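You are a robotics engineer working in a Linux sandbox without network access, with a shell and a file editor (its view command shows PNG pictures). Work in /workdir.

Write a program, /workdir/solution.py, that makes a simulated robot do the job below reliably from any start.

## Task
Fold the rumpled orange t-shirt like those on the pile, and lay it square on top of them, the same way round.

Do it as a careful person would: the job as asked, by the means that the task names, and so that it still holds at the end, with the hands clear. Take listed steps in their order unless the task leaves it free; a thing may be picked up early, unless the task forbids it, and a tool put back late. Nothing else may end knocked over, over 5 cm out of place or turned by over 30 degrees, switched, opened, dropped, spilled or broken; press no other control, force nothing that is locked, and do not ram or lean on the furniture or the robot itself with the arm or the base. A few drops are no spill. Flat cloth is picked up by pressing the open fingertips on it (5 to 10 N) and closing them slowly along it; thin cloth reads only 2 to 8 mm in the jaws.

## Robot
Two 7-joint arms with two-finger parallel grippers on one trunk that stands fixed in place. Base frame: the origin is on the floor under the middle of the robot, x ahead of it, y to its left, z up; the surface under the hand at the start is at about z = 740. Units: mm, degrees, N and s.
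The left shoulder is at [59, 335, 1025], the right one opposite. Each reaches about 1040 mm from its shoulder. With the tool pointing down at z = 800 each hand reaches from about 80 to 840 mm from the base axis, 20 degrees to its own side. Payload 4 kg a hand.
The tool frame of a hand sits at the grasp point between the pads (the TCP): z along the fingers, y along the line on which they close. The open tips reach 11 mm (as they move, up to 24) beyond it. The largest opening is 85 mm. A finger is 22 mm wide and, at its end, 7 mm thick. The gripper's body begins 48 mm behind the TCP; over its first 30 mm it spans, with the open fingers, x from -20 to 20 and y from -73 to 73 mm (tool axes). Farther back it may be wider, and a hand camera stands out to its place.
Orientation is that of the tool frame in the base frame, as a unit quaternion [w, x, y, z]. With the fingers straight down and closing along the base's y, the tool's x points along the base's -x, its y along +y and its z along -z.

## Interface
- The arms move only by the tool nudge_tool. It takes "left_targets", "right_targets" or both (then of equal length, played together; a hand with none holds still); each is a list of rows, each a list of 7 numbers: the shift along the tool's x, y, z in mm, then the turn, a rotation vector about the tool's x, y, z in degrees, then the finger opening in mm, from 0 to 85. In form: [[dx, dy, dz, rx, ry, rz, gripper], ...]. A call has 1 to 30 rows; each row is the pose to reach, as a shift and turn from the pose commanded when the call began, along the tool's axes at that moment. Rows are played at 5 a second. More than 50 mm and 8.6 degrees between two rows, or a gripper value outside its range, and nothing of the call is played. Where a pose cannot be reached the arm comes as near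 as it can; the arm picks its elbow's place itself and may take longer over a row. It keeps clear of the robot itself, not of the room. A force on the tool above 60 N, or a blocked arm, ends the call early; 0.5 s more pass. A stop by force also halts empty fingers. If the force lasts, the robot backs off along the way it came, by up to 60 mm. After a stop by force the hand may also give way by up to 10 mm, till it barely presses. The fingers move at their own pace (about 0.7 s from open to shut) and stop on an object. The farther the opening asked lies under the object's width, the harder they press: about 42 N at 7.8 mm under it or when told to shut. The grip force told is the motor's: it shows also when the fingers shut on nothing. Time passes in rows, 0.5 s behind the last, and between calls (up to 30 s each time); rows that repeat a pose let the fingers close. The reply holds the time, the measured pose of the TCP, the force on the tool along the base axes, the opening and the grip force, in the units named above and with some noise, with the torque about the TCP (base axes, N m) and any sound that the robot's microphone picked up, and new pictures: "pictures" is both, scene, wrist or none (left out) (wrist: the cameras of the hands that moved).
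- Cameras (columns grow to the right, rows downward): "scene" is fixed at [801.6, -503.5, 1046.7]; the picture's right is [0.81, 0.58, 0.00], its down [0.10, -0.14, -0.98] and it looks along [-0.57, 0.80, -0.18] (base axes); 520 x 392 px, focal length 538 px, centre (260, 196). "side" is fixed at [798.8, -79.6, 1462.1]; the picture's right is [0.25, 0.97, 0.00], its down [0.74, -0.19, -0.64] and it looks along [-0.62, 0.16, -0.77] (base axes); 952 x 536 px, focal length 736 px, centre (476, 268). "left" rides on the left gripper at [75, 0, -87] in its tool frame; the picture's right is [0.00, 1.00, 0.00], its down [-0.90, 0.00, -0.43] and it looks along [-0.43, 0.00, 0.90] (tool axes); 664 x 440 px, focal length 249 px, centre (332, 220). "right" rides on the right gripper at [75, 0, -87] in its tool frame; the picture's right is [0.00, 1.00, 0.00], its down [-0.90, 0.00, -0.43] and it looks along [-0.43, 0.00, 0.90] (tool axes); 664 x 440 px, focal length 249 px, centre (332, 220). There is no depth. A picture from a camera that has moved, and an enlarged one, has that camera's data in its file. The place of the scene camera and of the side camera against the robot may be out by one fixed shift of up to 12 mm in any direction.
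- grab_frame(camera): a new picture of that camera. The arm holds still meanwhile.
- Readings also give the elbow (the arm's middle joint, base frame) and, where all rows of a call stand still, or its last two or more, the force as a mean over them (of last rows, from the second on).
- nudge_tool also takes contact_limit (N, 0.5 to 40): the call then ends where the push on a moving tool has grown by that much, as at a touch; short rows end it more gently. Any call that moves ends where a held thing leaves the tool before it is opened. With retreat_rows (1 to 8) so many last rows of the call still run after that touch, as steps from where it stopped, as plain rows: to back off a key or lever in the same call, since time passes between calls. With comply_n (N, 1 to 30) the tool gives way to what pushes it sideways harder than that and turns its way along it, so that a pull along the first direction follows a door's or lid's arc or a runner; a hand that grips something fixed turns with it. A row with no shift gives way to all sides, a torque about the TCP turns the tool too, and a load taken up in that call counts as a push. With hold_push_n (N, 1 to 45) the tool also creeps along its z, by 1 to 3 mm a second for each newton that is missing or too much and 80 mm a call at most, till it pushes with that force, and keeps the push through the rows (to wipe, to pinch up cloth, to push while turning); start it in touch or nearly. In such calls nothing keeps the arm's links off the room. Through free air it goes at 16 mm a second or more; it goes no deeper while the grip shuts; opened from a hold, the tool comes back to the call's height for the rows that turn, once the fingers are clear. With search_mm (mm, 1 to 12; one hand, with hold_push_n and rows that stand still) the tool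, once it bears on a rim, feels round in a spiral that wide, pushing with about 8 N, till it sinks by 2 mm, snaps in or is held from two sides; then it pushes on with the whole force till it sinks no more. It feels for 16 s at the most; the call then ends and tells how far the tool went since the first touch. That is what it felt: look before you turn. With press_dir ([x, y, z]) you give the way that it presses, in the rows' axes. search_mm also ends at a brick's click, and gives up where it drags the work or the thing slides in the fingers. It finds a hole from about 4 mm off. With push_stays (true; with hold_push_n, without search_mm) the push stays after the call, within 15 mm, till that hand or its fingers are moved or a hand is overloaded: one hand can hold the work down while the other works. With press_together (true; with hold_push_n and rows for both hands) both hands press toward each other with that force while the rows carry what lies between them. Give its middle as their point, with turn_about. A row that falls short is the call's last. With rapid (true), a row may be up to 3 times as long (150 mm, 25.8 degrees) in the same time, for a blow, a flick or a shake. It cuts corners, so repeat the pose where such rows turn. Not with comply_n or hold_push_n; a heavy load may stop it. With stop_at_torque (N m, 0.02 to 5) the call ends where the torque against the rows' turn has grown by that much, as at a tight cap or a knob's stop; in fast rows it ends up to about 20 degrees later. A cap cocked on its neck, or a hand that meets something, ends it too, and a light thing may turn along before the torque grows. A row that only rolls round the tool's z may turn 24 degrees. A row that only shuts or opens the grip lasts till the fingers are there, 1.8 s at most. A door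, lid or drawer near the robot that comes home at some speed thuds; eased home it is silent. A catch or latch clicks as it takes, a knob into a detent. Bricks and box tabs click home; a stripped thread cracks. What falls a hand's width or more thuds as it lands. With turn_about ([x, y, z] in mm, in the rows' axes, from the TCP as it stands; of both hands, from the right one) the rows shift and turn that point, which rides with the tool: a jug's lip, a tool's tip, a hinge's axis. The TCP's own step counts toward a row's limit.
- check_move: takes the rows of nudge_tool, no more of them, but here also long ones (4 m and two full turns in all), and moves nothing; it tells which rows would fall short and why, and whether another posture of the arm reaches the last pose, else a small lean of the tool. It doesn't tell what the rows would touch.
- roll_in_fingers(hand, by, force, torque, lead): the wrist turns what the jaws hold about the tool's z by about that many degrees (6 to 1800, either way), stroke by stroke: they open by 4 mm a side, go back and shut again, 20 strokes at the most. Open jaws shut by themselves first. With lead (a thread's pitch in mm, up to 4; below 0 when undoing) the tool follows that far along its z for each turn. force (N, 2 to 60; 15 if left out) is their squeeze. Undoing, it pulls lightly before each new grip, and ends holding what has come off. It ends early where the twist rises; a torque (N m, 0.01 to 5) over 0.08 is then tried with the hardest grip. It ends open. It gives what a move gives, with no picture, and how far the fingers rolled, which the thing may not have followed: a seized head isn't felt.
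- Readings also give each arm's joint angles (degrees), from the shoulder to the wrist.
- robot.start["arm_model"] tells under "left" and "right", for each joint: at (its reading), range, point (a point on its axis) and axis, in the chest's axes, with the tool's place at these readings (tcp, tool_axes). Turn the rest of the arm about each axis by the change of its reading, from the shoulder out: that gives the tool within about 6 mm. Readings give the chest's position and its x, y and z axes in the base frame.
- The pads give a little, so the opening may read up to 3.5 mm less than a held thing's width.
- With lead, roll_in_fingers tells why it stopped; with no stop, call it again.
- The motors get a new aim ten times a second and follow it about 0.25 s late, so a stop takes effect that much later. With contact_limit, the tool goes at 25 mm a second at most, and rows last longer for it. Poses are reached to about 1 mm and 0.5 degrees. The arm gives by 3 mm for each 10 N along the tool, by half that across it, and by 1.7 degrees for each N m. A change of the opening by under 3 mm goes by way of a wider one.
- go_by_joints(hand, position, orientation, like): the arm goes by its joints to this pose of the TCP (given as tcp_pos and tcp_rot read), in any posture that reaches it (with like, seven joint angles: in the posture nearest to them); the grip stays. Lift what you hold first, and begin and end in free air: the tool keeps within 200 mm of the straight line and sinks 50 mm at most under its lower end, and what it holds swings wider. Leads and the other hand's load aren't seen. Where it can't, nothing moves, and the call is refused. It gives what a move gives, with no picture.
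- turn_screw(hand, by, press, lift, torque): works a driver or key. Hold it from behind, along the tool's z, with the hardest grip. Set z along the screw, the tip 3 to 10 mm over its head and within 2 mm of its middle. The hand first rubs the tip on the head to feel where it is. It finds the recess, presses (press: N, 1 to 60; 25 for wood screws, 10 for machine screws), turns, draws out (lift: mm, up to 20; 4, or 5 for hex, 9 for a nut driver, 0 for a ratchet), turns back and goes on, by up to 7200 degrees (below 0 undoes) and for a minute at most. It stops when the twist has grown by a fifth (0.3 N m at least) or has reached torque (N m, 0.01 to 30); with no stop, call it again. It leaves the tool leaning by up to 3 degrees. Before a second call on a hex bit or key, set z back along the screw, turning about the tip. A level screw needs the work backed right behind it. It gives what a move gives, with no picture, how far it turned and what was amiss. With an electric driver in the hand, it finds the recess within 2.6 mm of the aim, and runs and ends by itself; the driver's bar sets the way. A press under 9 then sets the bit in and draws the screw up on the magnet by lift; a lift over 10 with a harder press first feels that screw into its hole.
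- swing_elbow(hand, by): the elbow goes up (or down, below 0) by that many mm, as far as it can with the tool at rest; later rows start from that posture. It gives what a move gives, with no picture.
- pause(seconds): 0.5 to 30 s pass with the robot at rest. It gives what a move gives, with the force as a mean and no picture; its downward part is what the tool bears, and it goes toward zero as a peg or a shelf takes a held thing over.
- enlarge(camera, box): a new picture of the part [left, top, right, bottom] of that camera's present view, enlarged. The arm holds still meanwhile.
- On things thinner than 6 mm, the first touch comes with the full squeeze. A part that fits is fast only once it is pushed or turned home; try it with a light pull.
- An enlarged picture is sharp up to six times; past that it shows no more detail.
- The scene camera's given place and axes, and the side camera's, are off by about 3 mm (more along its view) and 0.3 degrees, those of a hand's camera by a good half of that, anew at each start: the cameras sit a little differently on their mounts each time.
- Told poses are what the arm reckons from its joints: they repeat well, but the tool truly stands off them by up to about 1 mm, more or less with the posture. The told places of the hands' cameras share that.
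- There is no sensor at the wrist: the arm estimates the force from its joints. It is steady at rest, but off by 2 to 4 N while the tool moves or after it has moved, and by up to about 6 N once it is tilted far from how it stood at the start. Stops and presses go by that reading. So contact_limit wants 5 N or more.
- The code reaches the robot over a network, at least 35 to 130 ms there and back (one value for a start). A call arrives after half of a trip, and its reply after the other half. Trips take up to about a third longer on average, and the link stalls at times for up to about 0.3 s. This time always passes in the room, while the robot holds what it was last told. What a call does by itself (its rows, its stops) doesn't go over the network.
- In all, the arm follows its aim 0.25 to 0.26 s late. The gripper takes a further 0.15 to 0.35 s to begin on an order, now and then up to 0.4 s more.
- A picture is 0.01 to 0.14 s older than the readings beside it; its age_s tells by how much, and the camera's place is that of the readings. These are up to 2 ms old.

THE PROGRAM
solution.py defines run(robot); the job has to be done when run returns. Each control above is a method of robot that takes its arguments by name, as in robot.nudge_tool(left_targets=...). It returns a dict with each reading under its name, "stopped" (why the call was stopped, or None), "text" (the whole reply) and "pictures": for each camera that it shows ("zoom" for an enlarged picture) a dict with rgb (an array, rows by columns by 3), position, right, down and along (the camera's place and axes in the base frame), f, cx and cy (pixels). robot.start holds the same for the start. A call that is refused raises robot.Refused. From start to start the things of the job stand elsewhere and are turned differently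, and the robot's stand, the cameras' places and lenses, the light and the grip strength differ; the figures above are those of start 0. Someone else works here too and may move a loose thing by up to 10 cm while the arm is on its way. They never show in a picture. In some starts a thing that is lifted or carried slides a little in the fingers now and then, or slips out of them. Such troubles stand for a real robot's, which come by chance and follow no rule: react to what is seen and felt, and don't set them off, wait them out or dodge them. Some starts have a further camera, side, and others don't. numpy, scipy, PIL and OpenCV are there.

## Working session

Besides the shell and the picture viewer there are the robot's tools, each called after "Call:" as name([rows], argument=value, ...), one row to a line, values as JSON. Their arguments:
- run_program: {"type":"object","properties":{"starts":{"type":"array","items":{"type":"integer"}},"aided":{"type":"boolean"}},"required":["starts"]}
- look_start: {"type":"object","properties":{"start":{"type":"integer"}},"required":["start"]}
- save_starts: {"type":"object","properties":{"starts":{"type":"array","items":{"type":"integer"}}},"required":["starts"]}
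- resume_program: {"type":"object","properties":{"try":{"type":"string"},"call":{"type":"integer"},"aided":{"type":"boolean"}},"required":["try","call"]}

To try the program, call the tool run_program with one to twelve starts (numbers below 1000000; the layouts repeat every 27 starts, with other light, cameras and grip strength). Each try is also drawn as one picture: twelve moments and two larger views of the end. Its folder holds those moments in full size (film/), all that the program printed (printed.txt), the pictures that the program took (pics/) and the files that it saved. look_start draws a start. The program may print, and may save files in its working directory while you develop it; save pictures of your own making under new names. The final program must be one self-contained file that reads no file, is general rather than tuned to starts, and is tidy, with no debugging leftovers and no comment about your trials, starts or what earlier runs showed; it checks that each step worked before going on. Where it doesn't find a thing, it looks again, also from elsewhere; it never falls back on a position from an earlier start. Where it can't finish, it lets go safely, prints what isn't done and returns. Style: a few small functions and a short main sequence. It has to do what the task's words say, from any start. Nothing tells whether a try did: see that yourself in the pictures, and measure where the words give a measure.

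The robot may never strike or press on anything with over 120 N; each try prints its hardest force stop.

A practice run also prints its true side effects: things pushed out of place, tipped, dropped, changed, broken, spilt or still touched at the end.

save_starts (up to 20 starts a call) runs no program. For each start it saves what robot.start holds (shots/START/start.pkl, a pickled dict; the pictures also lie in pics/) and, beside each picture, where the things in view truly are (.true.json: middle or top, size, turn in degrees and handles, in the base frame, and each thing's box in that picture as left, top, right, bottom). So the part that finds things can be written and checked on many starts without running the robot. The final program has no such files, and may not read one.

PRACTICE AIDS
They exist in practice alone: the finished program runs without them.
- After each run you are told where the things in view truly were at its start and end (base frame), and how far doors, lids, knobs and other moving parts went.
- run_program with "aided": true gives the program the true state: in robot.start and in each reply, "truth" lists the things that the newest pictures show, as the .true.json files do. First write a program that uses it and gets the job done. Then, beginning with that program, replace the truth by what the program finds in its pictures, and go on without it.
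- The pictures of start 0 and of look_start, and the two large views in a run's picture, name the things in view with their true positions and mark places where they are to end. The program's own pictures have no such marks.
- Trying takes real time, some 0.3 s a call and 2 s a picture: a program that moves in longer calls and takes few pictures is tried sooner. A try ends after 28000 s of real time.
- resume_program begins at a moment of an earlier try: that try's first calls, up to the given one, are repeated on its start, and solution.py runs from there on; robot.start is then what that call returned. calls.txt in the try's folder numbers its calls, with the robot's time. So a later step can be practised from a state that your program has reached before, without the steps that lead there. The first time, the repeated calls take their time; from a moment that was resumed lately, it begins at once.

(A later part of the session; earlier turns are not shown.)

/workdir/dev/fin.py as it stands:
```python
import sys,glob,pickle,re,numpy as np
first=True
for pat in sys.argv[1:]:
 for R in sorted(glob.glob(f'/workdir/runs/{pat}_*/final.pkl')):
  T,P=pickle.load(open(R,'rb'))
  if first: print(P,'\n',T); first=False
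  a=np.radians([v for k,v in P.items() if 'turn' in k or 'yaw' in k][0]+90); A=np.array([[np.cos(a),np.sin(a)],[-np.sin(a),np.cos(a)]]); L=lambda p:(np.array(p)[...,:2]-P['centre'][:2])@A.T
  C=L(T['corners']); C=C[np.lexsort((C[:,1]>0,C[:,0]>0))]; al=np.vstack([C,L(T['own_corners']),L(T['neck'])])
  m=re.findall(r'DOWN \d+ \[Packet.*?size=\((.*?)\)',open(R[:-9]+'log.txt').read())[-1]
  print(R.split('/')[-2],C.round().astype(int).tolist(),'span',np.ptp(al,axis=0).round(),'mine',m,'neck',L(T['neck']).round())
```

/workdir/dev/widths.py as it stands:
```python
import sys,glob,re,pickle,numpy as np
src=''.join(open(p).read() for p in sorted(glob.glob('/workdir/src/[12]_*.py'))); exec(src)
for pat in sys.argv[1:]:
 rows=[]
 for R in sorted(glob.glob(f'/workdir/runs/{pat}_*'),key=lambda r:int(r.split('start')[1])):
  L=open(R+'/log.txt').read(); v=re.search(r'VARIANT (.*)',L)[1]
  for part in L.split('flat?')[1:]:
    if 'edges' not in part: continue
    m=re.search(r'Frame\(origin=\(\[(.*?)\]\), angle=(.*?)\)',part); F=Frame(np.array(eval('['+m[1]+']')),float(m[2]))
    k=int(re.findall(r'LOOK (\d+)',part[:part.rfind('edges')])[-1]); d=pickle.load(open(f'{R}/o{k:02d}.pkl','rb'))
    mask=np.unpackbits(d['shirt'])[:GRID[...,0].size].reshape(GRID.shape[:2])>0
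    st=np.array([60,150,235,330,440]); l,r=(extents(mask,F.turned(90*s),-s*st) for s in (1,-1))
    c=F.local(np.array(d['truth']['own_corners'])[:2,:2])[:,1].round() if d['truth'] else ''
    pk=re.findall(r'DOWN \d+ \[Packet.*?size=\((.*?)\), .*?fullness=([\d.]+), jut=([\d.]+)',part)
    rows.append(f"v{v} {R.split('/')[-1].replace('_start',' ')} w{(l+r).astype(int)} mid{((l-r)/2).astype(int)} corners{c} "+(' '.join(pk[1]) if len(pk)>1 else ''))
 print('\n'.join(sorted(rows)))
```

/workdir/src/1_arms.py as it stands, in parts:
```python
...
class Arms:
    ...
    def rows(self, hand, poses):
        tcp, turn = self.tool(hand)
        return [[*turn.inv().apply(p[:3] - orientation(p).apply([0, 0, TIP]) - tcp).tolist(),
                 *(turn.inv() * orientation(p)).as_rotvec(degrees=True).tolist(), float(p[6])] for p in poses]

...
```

Call:
run_program(starts=[69,54,55,57,59,62,64,66,67,70,72,73], aided=true)

```text
start 69: the program ran to its end; ended at 298 s after 121 calls; force stops 0; side effects: none; picture: runs/050_start69/film.png
truly, at the start (base frame, mm): orange t-shirt middle [607.0, -165.0, 764.0], its own corners (two of the hem, then the upper outer ends) [[548.0, -201.0, 741.0], [570.0, -189.0, 742.0], [655.0, -196.0, 741.0], [497.0, -92.0, 741.0]], the middle of its top edge [631.0, -102.0, 742.0], 20% lying open; folded orange t-shirt middle [559.0, 105.0, 771.0], turned -63.0 degrees; folded orange t-shirt middle [566.0, 113.0, 750.0], turned -66.0 degrees; green plug middle [621.0, -641.0, 746.0], turned -90.0 degrees
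truly, at the end (base frame, mm): orange t-shirt middle [566.0, 118.0, 794.0], its own corners (two of the hem, then the upper outer ends) [[640.0, 167.0, 783.0], [676.0, 121.0, 787.0], [545.0, 125.0, 793.0], [552.0, 77.0, 787.0]], the middle of its top edge [658.0, 153.0, 783.0], 25% lying open; folded orange t-shirt middle [559.0, 105.0, 771.0], turned -63.0 degrees; folded orange t-shirt middle [566.0, 113.0, 750.0], turned -66.0 degrees
truly, parts that move: brown mailer right inner wall turns from 90 (shut) to 0 (open) degrees: 0 at the start, 0 to 0 on the way, 0 at the end; brown mailer right wall top turns from 90 (shut) to 0 (open) degrees: 0 at the start, 0 to 0 on the way, 0 at the end; brown mailer right outer wall turns from 90 (shut) to 0 (open) degrees: -0 at the start, -0 to -0 on the way, -0 at the end; brown mailer right back ear turns from 90 (shut) to 0 (open) degrees: 0 at the start, 0 to 0 on the way, 0 at the end; brown mailer right lid wing turns from 90 (shut) to 0 (open) degrees: 0 at the start, 0 to 0 on the way, 0 at the end; brown mailer right front ear turns from 90 (shut) to 0 (open) degrees: -0 at the start, -0 to -0 on the way, -0 at the end; brown mailer back wall turns from 90 (shut) to 0 (open) degrees: -0 at the start, -0 to -0 on the way, -0 at the end

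start 54: the program ran to its end; ended at 286 s after 120 calls; force stops 0; side effects: none; picture: runs/050_start54/film.png
truly, at the start (base frame, mm): orange t-shirt middle [485.0, -40.0, 764.0], its own corners (two of the hem, then the upper outer ends) [[416.0, -38.0, 741.0], [442.0, -39.0, 742.0], [509.0, -91.0, 741.0], [432.0, 81.0, 741.0]], the middle of its top edge [540.0, 0.0, 742.0], 21% lying open; folded orange t-shirt middle [468.0, 375.0, 771.0], turned -104.0 degrees; green plug middle [521.0, -441.0, 746.0], turned -90.0 degrees; folded orange t-shirt middle [478.0, 373.0, 750.0], turned -106.0 degrees
truly, at the end (base frame, mm): orange t-shirt middle [461.0, 382.0, 795.0], its own corners (two of the hem, then the upper outer ends) [[592.0, 373.0, 800.0], [566.0, 306.0, 795.0], [430.0, 383.0, 787.0], [441.0, 413.0, 788.0]], the middle of its top edge [563.0, 362.0, 792.0], 27% lying open; folded orange t-shirt middle [468.0, 375.0, 771.0], turned -104.0 degrees; folded orange t-shirt middle [478.0, 373.0, 750.0], turned -106.0 degrees
truly, parts that move: brown mailer right inner wall turns from 90 (shut) to 0 (open) degrees: 0 at the start, 0 to 0 on the way, 0 at the end; brown mailer right wall top turns from 90 (shut) to 0 (open) degrees: 0 at the start, 0 to 0 on the way, 0 at the end; brown mailer right outer wall turns from 90 (shut) to 0 (open) degrees: -0 at the start, -0 to -0 on the way, -0 at the end; brown mailer right back ear turns from 90 (shut) to 0 (open) degrees: 0 at the start, 0 to 0 on the way, 0 at the end; brown mailer right lid wing turns from 90 (shut) to 0 (open) degrees: 0 at the start, 0 to 0 on the way, 0 at the end; brown mailer right front ear turns from 90 (shut) to 0 (open) degrees: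 -0 at the start, -0 to -0 on the way, -0 at the end; brown mailer lid turns from 90 (shut) to 0 (open) degrees: -0 at the start, -0 to -0 on the way, -0 at the end; brown mailer back wall turns from 90 (shut) to 0 (open) degrees: -0 at the start, -0 to -0 on the way, -0 at the end

start 55: the program ran to its end; ended at 289 s after 120 calls; force stops 0; side effects: none; picture: runs/050_start55/film.png
truly, at the start (base frame, mm): orange t-shirt middle [441.0, 24.0, 764.0], its own corners (two of the hem, then the upper outer ends) [[372.0, 33.0, 741.0], [398.0, 28.0, 742.0], [460.0, -30.0, 741.0], [400.0, 150.0, 741.0]], the middle of its top edge [499.0, 58.0, 742.0], 21% lying open; folded orange t-shirt middle [424.0, 302.0, 771.0], turned -105.0 degrees; folded orange t-shirt middle [434.0, 301.0, 750.0], turned -108.0 degrees; green plug middle [471.0, -441.0, 746.0], turned -90.0 degrees
truly, at the end (base frame, mm): orange t-shirt middle [413.0, 302.0, 793.0], its own corners (two of the hem, then the upper outer ends) [[530.0, 292.0, 789.0], [522.0, 222.0, 792.0], [382.0, 287.0, 788.0], [384.0, 328.0, 794.0]], the middle of its top edge [513.0, 275.0, 787.0], 29% lying open; folded orange t-shirt middle [424.0, 302.0, 771.0], turned -105.0 degrees; folded orange t-shirt middle [434.0, 301.0, 750.0], turned -108.0 degrees
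truly, parts that move: brown mailer right inner wall turns from 90 (shut) to 0 (open) degrees: 0 at the start, 0 to 0 on the way, 0 at the end; brown mailer right wall top turns from 90 (shut) to 0 (open) degrees: 0 at the start, 0 to 0 on the way, 0 at the end; brown mailer right outer wall turns from 90 (shut) to 0 (open) degrees: -0 at the start, -0 to -0 on the way, -0 at the end; brown mailer right back ear turns from 90 (shut) to 0 (open) degrees: 0 at the start, 0 to 0 on the way, 0 at the end; brown mailer right front ear turns from 90 (shut) to 0 (open) degrees: -0 at the start, -0 to -0 on the way, -0 at the end; brown mailer right lid wing turns from 90 (shut) to 0 (open) degrees: 0 at the start, 0 to 0 on the way, 0 at the end

start 57: the program ran to its end; ended at 329 s after 133 calls; force stops 0; side effects: none; picture: runs/050_start57/film.png
truly, at the start (base frame, mm): orange t-shirt middle [444.0, 299.0, 764.0], its own corners (two of the hem, then the upper outer ends) [[379.0, 273.0, 741.0], [404.0, 282.0, 742.0], [486.0, 261.0, 741.0], [346.0, 388.0, 741.0]], the middle of its top edge [478.0, 357.0, 742.0], 20% lying open; folded orange t-shirt middle [541.0, 629.0, 771.0], turned -103.0 degrees; green plug middle [521.0, -141.0, 746.0], turned -90.0 degrees; folded orange t-shirt middle [551.0, 626.0, 750.0], turned -106.0 degrees
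truly, at the end (base frame, mm): orange t-shirt middle [551.0, 619.0, 794.0], its own corners (two of the hem, then the upper outer ends) [[674.0, 648.0, 778.0], [647.0, 538.0, 789.0], [549.0, 640.0, 799.0], [554.0, 666.0, 799.0]], the middle of its top edge [658.0, 586.0, 783.0], 26% lying open; folded orange t-shirt middle [541.0, 629.0, 771.0], turned -103.0 degrees; folded orange t-shirt middle [551.0, 626.0, 750.0], turned -106.0 degrees
truly, parts that move: brown mailer right inner wall turns from 90 (shut) to 0 (open) degrees: 0 at the start, 0 to 0 on the way, 0 at the end; brown mailer right wall top turns from 90 (shut) to 0 (open) degrees: 0 at the start, 0 to 0 on the way, 0 at the end; brown mailer right back ear turns from 90 (shut) to 0 (open) degrees: 0 at the start, 0 to 0 on the way, 0 at the end; brown mailer right lid wing turns from 90 (shut) to 0 (open) degrees: 0 at the start, 0 to 0 on the way, 0 at the end; brown mailer right outer wall turns from 90 (shut) to 0 (open) degrees: -0 at the start, -0 to -0 on the way, -0 at the end; brown mailer right front ear turns from 90 (shut) to 0 (open) degrees: -0 at the start, -0 to -0 on the way, -0 at the end

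start 59: the program ran to its end; ended at 309 s after 129 calls; force stops 0; side effects: none; picture: runs/050_start59/film.png
truly, at the start (base frame, mm): orange t-shirt middle [446.0, 75.0, 764.0], its own corners (two of the hem, then the upper outer ends) [[380.0, 54.0, 741.0], [405.0, 61.0, 742.0], [485.0, 36.0, 741.0], [354.0, 171.0, 741.0]], the middle of its top edge [483.0, 132.0, 742.0], 21% lying open; folded orange t-shirt middle [377.0, 320.0, 771.0], turned -90.0 degrees; folded orange t-shirt middle [386.0, 324.0, 750.0], turned -92.0 degrees; green plug middle [471.0, -441.0, 746.0], turned -90.0 degrees
truly, at the end (base frame, mm): orange t-shirt middle [364.0, 325.0, 793.0], its own corners (two of the hem, then the upper outer ends) [[491.0, 388.0, 794.0], [489.0, 281.0, 794.0], [335.0, 310.0, 793.0], [318.0, 355.0, 787.0]], the middle of its top edge [469.0, 339.0, 787.0], 28% lying open; folded orange t-shirt middle [377.0, 320.0, 771.0], turned -90.0 degrees; folded orange t-shirt middle [386.0, 324.0, 750.0], turned -92.0 degrees
truly, parts that move: brown mailer right inner wall turns from 90 (shut) to 0 (open) degrees: 0 at the start, 0 to 0 on the way, 0 at the end; brown mailer right wall top turns from 90 (shut) to 0 (open) degrees: 0 at the start, 0 to 0 on the way, 0 at the end; brown mailer right outer wall turns from 90 (shut) to 0 (open) degrees: -0 at the start, -0 to -0 on the way, -0 at the end; brown mailer right back ear turns from 90 (shut) to 0 (open) degrees: 0 at the start, 0 to 0 on the way, 0 at the end; brown mailer right front ear turns from 90 (shut) to 0 (open) degrees: -0 at the start, -0 to -0 on the way, -0 at the end; brown mailer right lid wing turns from 90 (shut) to 0 (open) degrees: 0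 at the start, 0 to 0 on the way, 0 at the end; brown mailer back wall turns from 90 (shut) to 0 (open) degrees: -0 at the start, -0 to -0 on the way, -0 at the end; brown mailer lid turns from 90 (shut) to 0 (open) degrees: -0 at the start, -0 to -0 on the way, -0 at the end

start 62: the program ran to its end; ended at 209 s after 88 calls; force stops 0; side effects: none; picture: runs/050_start62/film.png
truly, at the start (base frame, mm): orange t-shirt middle [551.0, -149.0, 764.0], its own corners (two of the hem, then the upper outer ends) [[490.0, -181.0, 741.0], [513.0, -170.0, 742.0], [597.0, -182.0, 741.0], [445.0, -70.0, 741.0]], the middle of its top edge [579.0, -87.0, 742.0], 21% lying open; green plug middle [571.0, -591.0, 746.0], turned -90.0 degrees; folded orange t-shirt middle [529.0, 209.0, 771.0], turned -64.0 degrees; folded orange t-shirt middle [536.0, 217.0, 750.0], turned -67.0 degrees
truly, at the end (base frame, mm): orange t-shirt middle [540.0, -240.0, 748.0], its own corners (two of the hem, then the upper outer ends) [[786.0, -185.0, 760.0], [781.0, -266.0, 759.0], [444.0, -232.0, 752.0], [468.0, -253.0, 763.0]], the middle of its top edge [320.0, -249.0, 742.0], 53% lying open
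truly, parts that move: brown mailer right inner wall turns from 90 (shut) to 0 (open) degrees: 0 at the start, 0 to 0 on the way, 0 at the end; brown mailer right wall top turns from 90 (shut) to 0 (open) degrees: 0 at the start, 0 to 0 on the way, 0 at the end; brown mailer right outer wall turns from 90 (shut) to 0 (open) degrees: -0 at the start, -0 to -0 on the way, -0 at the end; brown mailer right back ear turns from 90 (shut) to 0 (open) degrees: 0 at the start, 0 to 0 on the way, 0 at the end; brown mailer right lid wing turns from 90 (shut) to 0 (open) degrees: 0 at the start, 0 to 0 on the way, 0 at the end; brown mailer right front ear turns from 90 (shut) to 0 (open) degrees: -0 at the start, -0 to -0 on the way, -0 at the end
Setback: the sides are not folded straight
Not done: the shirt does not lie neatly folded on the pile.

start 64: the program ran to its end; ended at 324 s after 131 calls; force stops 0; side effects: none; picture: runs/050_start64/film.png
truly, at the start (base frame, mm): orange t-shirt middle [537.0, 45.0, 764.0], its own corners (two of the hem, then the upper outer ends) [[468.0, 37.0, 741.0], [494.0, 39.0, 742.0], [568.0, -2.0, 741.0], [466.0, 157.0, 741.0]], the middle of its top edge [585.0, 93.0, 742.0], 21% lying open; folded orange t-shirt middle [570.0, 448.0, 771.0], turned -91.0 degrees; folded orange t-shirt middle [578.0, 450.0, 750.0], turned -93.0 degrees
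truly, at the end (base frame, mm): orange t-shirt middle [554.0, 450.0, 792.0], its own corners (two of the hem, then the upper outer ends) [[687.0, 474.0, 796.0], [670.0, 355.0, 783.0], [504.0, 433.0, 797.0], [524.0, 486.0, 790.0]], the middle of its top edge [653.0, 437.0, 789.0], 31% lying open; folded orange t-shirt middle [570.0, 448.0, 771.0], turned -91.0 degrees; folded orange t-shirt middle [578.0, 450.0, 750.0], turned -93.0 degrees
truly, parts that move: brown mailer right inner wall turns from 90 (shut) to 0 (open) degrees: 0 at the start, 0 to 0 on the way, 0 at the end; brown mailer right wall top turns from 90 (shut) to 0 (open) degrees: 0 at the start, 0 to 0 on the way, 0 at the end; brown mailer right outer wall turns from 90 (shut) to 0 (open) degrees: -0 at the start, -0 to -0 on the way, -0 at the end; brown mailer right back ear turns from 90 (shut) to 0 (open) degrees: 0 at the start, 0 to 0 on the way, 0 at the end; brown mailer right lid wing turns from 90 (shut) to 0 (open) degrees: 0 at the start, 0 to 0 on the way, 0 at the end; brown mailer right front ear turns from 90 (shut) to 0 (open) degrees: -0 at the start, -0 to -0 on the way, -0 at the end; brown mailer back wall turns from 90 (shut) to 0 (open) degrees: -0 at the start, -0 to -0 on the way, -0 at the end; brown mailer lid turns from 90 (shut) to 0 (open) degrees: -0 at the start, -0 to -0 on the way, -0 at the end
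Trying again: a side did not stay folded

start 66: the program ran to its end; ended at 263 s after 117 calls; force stops 0; side effects: none; picture: runs/050_start66/film.png
truly, at the start (base frame, mm): orange t-shirt middle [581.0, -13.0, 764.0], its own corners (two of the hem, then the upper outer ends) [[513.0, -26.0, 741.0], [539.0, -22.0, 742.0], [615.0, -59.0, 741.0], [504.0, 94.0, 741.0]], the middle of its top edge [626.0, 37.0, 742.0], 21% lying open; folded orange t-shirt middle [567.0, 310.0, 771.0], turned -117.0 degrees; folded orange t-shirt middle [577.0, 314.0, 750.0], turned -119.0 degrees
truly, at the end (base frame, mm): orange t-shirt middle [714.0, -122.0, 753.0], its own corners (two of the hem, then the upper outer ends) [[832.0, -110.0, 755.0], [825.0, -227.0, 742.0], [688.0, -114.0, 753.0], [687.0, -81.0, 751.0]], the middle of its top edge [813.0, -119.0, 749.0], 28% lying open
truly, parts that move: brown mailer right inner wall turns from 90 (shut) to 0 (open) degrees: 0 at the start, 0 to 0 on the way, 0 at the end; brown mailer right wall top turns from 90 (shut) to 0 (open) degrees: 0 at the start, 0 to 0 on the way, 0 at the end; brown mailer right outer wall turns from 90 (shut) to 0 (open) degrees: -0 at the start, -0 to -0 on the way, -0 at the end; brown mailer right back ear turns from 90 (shut) to 0 (open) degrees: 0 at the start, 0 to 0 on the way, 0 at the end; brown mailer right lid wing turns from 90 (shut) to 0 (open) degrees: 0 at the start, 0 to 0 on the way, 0 at the end
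Trying again: a side did not stay folded
Setback: the folded shirt is not like those on the pile
Not done: the shirt does not lie neatly folded on the pile.

start 67: the program ran to its end; ended at 299 s after 119 calls; force stops 0; side effects: none; picture: runs/050_start67/film.png
truly, at the start (base frame, mm): orange t-shirt middle [481.0, -15.0, 764.0], its own corners (two of the hem, then the upper outer ends) [[415.0, -35.0, 741.0], [439.0, -29.0, 742.0], [520.0, -55.0, 741.0], [390.0, 82.0, 741.0]], the middle of its top edge [519.0, 41.0, 742.0], 20% lying open; green plug middle [521.0, -441.0, 746.0], turned -90.0 degrees; folded orange t-shirt middle [395.0, 428.0, 771.0], turned -90.0 degrees; folded orange t-shirt middle [404.0, 431.0, 750.0], turned -93.0 degrees
truly, at the end (base frame, mm): orange t-shirt middle [391.0, 432.0, 794.0], its own corners (two of the hem, then the upper outer ends) [[509.0, 459.0, 792.0], [510.0, 392.0, 792.0], [339.0, 442.0, 800.0], [342.0, 426.0, 786.0]], the middle of its top edge [498.0, 432.0, 790.0], 26% lying open; folded orange t-shirt middle [395.0, 428.0, 771.0], turned -90.0 degrees; folded orange t-shirt middle [404.0, 431.0, 750.0], turned -93.0 degrees
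truly, parts that move: brown mailer right inner wall turns from 90 (shut) to 0 (open) degrees: 0 at the start, 0 to 0 on the way, 0 at the end; brown mailer right wall top turns from 90 (shut) to 0 (open) degrees: 0 at the start, 0 to 0 on the way, 0 at the end; brown mailer right outer wall turns from 90 (shut) to 0 (open) degrees: -0 at the start, -0 to -0 on the way, -0 at the end; brown mailer right front ear turns from 90 (shut) to 0 (open) degrees: -0 at the start, -0 to -0 on the way, -0 at the end; brown mailer right back ear turns from 90 (shut) to 0 (open) degrees: 0 at the start, 0 to 0 on the way, 0 at the end; brown mailer right lid wing turns from 90 (shut) to 0 (open) degrees: 0 at the start, 0 to 0 on the way, 0 at the end; brown mailer front wall turns from 90 (shut) to 0 (open) degrees: 0 at the start, 0 to 0 on the way, 0 at the end; brown mailer back wall turns from 90 (shut) to 0 (open) degrees: -0 at the start, -0 to -0 on the way, -0 at the end

start 70: the program ran to its end; ended at 291 s after 120 calls; force stops 0; side effects: none; picture: runs/050_start70/film.png
truly, at the start (base frame, mm): orange t-shirt middle [544.0, 53.0, 764.0], its own corners (two of the hem, then the upper outer ends) [[478.0, 33.0, 741.0], [503.0, 40.0, 742.0], [583.0, 12.0, 741.0], [456.0, 151.0, 741.0]], the middle of its top edge [584.0, 108.0, 742.0], 21% lying open; folded orange t-shirt middle [478.0, 334.0, 771.0], turned -115.0 degrees; folded orange t-shirt middle [488.0, 339.0, 750.0], turned -118.0 degrees; green plug middle [521.0, -441.0, 746.0], turned -90.0 degrees
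truly, at the end (base frame, mm): orange t-shirt middle [471.0, 348.0, 792.0], its own corners (two of the hem, then the upper outer ends) [[602.0, 313.0, 797.0], [559.0, 253.0, 796.0], [439.0, 361.0, 786.0], [456.0, 379.0, 789.0]], the middle of its top edge [562.0, 303.0, 789.0], 30% lying open; folded orange t-shirt middle [478.0, 334.0, 771.0], turned -115.0 degrees; folded orange t-shirt middle [488.0, 338.0, 750.0], turned -118.0 degrees
truly, parts that move: brown mailer right inner wall turns from 90 (shut) to 0 (open) degrees: 0 at the start, 0 to 0 on the way, 0 at the end; brown mailer right wall top turns from 90 (shut) to 0 (open) degrees: 0 at the start, 0 to 0 on the way, 0 at the end; brown mailer right outer wall turns from 90 (shut) to 0 (open) degrees: -0 at the start, -0 to -0 on the way, -0 at the end; brown mailer right back ear turns from 90 (shut) to 0 (open) degrees: 0 at the start, 0 to 0 on the way, 0 at the end; brown mailer right lid wing turns from 90 (shut) to 0 (open) degrees: 0 at the start, 0 to 0 on the way, 0 at the end; brown mailer right front ear turns from 90 (shut) to 0 (open) degrees: -0 at the start, -0 to -0 on the way, -0 at the end; brown mailer lid turns from 90 (shut) to 0 (open) degrees: -0 at the start, -0 to -0 on the way, -0 at the end; brown mailer tuck flap turns from 90 (shut) to 0 (open) degrees: -0 at the start, -0 to -0 on the way, -0 at the end

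start 72: the program ran to its end; ended at 310 s after 131 calls; force stops 0; side effects: none; picture: runs/050_start72/film.png
truly, at the start (base frame, mm): orange t-shirt middle [431.0, 76.0, 764.0], its own corners (two of the hem, then the upper outer ends) [[361.0, 73.0, 741.0], [387.0, 73.0, 742.0], [458.0, 27.0, 741.0], [369.0, 193.0, 741.0]], the middle of its top edge [482.0, 120.0, 742.0], 21% lying open; folded orange t-shirt middle [442.0, 501.0, 771.0], turned -92.0 degrees; folded orange t-shirt middle [451.0, 503.0, 750.0], turned -94.0 degrees
truly, at the end (base frame, mm): orange t-shirt middle [425.0, 504.0, 793.0], its own corners (two of the hem, then the upper outer ends) [[547.0, 522.0, 795.0], [536.0, 456.0, 794.0], [397.0, 534.0, 800.0], [389.0, 544.0, 786.0]], the middle of its top edge [528.0, 504.0, 787.0], 29% lying open; folded orange t-shirt middle [442.0, 501.0, 771.0], turned -92.0 degrees; folded orange t-shirt middle [451.0, 503.0, 750.0], turned -94.0 degrees
truly, parts that move: brown mailer right inner wall turns from 90 (shut) to 0 (open) degrees: 0 at the start, 0 to 0 on the way, 0 at the end; brown mailer right wall top turns from 90 (shut) to 0 (open) degrees: 0 at the start, 0 to 0 on the way, 0 at the end; brown mailer right outer wall turns from 90 (shut) to 0 (open) degrees: -0 at the start, -0 to -0 on the way, -0 at the end; brown mailer right back ear turns from 90 (shut) to 0 (open) degrees: 0 at the start, 0 to 0 on the way, 0 at the end; brown mailer right front ear turns from 90 (shut) to 0 (open) degrees: -0 at the start, -0 to -0 on the way, -0 at the end; brown mailer right lid wing turns from 90 (shut) to 0 (open) degrees: 0 at the start, 0 to 0 on the way, 0 at the end; brown mailer front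 wall turns from 90 (shut) to 0 (open) degrees: 0 at the start, 0 to 0 on the way, 0 at the end; brown mailer back wall turns from 90 (shut) to 0 (open) degrees: -0 at the start, -0 to -0 on the way, -0 at the end

start 73: the program ran to its end; ended at 284 s after 120 calls; force stops 0; side effects: none; picture: runs/050_start73/film.png
truly, at the start (base frame, mm): orange t-shirt middle [594.0, -81.0, 764.0], its own corners (two of the hem, then the upper outer ends) [[526.0, -68.0, 741.0], [551.0, -74.0, 742.0], [609.0, -136.0, 741.0], [561.0, 47.0, 741.0]], the middle of its top edge [654.0, -51.0, 742.0], 21% lying open; folded orange t-shirt middle [531.0, 227.0, 771.0], turned -79.0 degrees; folded orange t-shirt middle [542.0, 239.0, 750.0], turned -82.0 degrees; green plug middle [621.0, -541.0, 746.0], turned -90.0 degrees
truly, at the end (base frame, mm): orange t-shirt middle [518.0, 233.0, 793.0], its own corners (two of the hem, then the upper outer ends) [[631.0, 287.0, 798.0], [657.0, 205.0, 795.0], [493.0, 203.0, 786.0], [470.0, 246.0, 788.0]], the middle of its top edge [621.0, 245.0, 787.0], 27% lying open; folded orange t-shirt middle [531.0, 227.0, 771.0], turned -79.0 degrees; folded orange t-shirt middle [542.0, 239.0, 750.0], turned -82.0 degrees
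truly, parts that move: brown mailer right inner wall turns from 90 (shut) to 0 (open) degrees: 0 at the start, 0 to 0 on the way, 0 at the end; brown mailer right wall top turns from 90 (shut) to 0 (open) degrees: 0 at the start, 0 to 0 on the way, 0 at the end; brown mailer right outer wall turns from 90 (shut) to 0 (open) degrees: -0 at the start, -0 to -0 on the way, -0 at the end; brown mailer right back ear turns from 90 (shut) to 0 (open) degrees: 0 at the start, 0 to 0 on the way, 0 at the end; brown mailer right front ear turns from 90 (shut) to 0 (open) degrees: -0 at the start, -0 to -0 on the way, -0 at the end; brown mailer right lid wing turns from 90 (shut) to 0 (open) degrees: 0 at the start, 0 to 0 on the way, 0 at the end; brown mailer back wall turns from 90 (shut) to 0 (open) degrees: -0 at the start, -0 to -0 on the way, -0 at the end; brown mailer front wall turns from 90 (shut) to 0 (open) degrees: 0 at the start, 0 to 0 on the way, 0 at the end
```

```bash
cd /workdir; python3 dev/fin.py 050 | tail -n +3; python3 dev/widths.py 050 | cut -c6-; cat > dev/ends.py <<'EOF'
# strip, packet on table, packet on pile
import sys,glob,re,cv2,numpy as np
sc=float(sys.argv[1]); per=int(sys.argv[2]); rows=[]
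for pat in sys.argv[3:]:
  for R in sorted(glob.glob('/workdir/runs/'+pat),key=lambda r:int(r.split('start')[1])):
    L=open(R+'/log.txt').read(); i=L.rfind('edges')
    if i<0: continue
    ks=[re.findall(r'LOOK (\d+)',L[:i])[-1]]+(re.findall(r'DOWN (\d+)',L[i:])[1:])[-2:]
    ims=[cv2.resize(cv2.imread(f'{R}/o{int(k):02d}.png')[15:315,45:335],None,fx=sc,fy=sc,interpolation=cv2.INTER_AREA) for k in ks]
    ims+=[ims[0]*0]*(3-len(ims)); cv2.putText(ims[0],R.split('start')[1],(2,14),0,.5,(0,255,255),2); rows.append(np.hstack(ims))
while len(rows)%per: rows.append(rows[0]*0)
cv2.imwrite('/workdir/v/a.png',np.vstack([np.hstack(rows[i:i+per]) for i in range(0,len(rows),per)]))
EOF
python3 dev/ends.py 0.68 3 '050_*'
```

```text
050_start54 [[-108, -97], [-108, 103], [118, -91], [107, 100]] span [229. 200.] mine [236.1, 205.6] neck [95. 10.]
050_start55 [[-113, -104], [-115, 100], [122, -107], [123, 90]] span [238. 207.] mine [236.3, 216.3] neck [93. -3.]
050_start57 [[-103, -100], [-65, 109], [118, -103], [116, 88]] span [229. 212.] mine [240.6, 209.8] neck [124. -16.]
050_start59 [[-109, -105], [-115, 105], [118, -94], [112, 107]] span [233. 212.] mine [233.5, 207.5] neck [92. 19.]
050_start64 [[-119, -96], [-114, 110], [124, -109], [115, 100]] span [243. 219.] mine [243.8, 218.4] neck [ 83. -10.]
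050_start67 [[-102, -96], [-92, 111], [120, -92], [114, 91]] span [222. 207.] mine [230.9, 204.5] neck [103.   4.]
050_start69 [[-95, -84], [-71, 126], [115, -94], [135, 68]] span [230. 221.] mine [240.9, 217.9] neck [110.  -2.]
050_start70 [[-118, -90], [-101, 126], [121, -94], [119, 103]] span [239. 220.] mine [242.9, 220.7] neck [89.  7.]
050_start72 [[-117, -101], [-112, 114], [108, -100], [113, 96]] span [229. 215.] mine [240.1, 213.8] neck [86.  6.]
050_start73 [[-121, -89], [-103, 116], [117, -98], [118, 84]] span [241. 214.] mine [240.3, 206.1] neck [92.  0.]
050 54 w[190 192 184 188 188] mid[  3   0 -10 -14  -8] corners[ 26. -61.] [236., 208.] 0.945 2.009
050 57 w[183 192 200 204 206] mid[-10 -12  -9  -5   2] corners[ 41. -42.] [237.1, 216.7] 0.953 1.204
050 70 w[190 196 196 186 198] mid[ 5  1 -2 -6  3] corners[ 30. -32.] [243.3, 210.6] 0.922 3.966
050 55 w[176 182 192 190 188] mid[ 2  1  1 -1  2] corners[ 25. -36.] [244.7, 217.5] 0.918 6.770
050 62 w[182 190 206 210 202] mid[-18 -15  -8  -3   2] corners[ 44. -37.] 
050 64 w[174 186 188 182 200] mid[ 1  1 -3 -2  2] corners[ 26. -83.] [241., 219.] 0.912 2.584
050 69 w[187 190 198 202 188] mid[-3 -3 -2  0  2] corners[ 40. -38.] [234.1, 207.2] 0.954 2.626
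050 72 w[184 196 204 208 196] mid[-4 -4 -3  2  3] corners[ 33. -37.] [243.1, 222.5] 0.924 1.566
050 73 w[178 182 186 190 198] mid[-3 -3 -6 -8 -3] corners[ 40. -49.] [240. , 202.2] 0.936 4.950
050 59 w[184 190 192 200 198] mid[ 2 -1 -4 -5  5] corners[ 62. -31.] [238.5, 213.5] 0.940 5.449
050 66 w[176 186 186 178 190] mid[-1 -2 -5 -3  0] corners[ 27. -98.] [243.9, 202.1] 0.906 12.1
050 67 w[170 184 194 202 196] mid[ 6  6  6  4 -2] corners[ 36. -46.] [237.4, 212.7] 0.944 3.258
```

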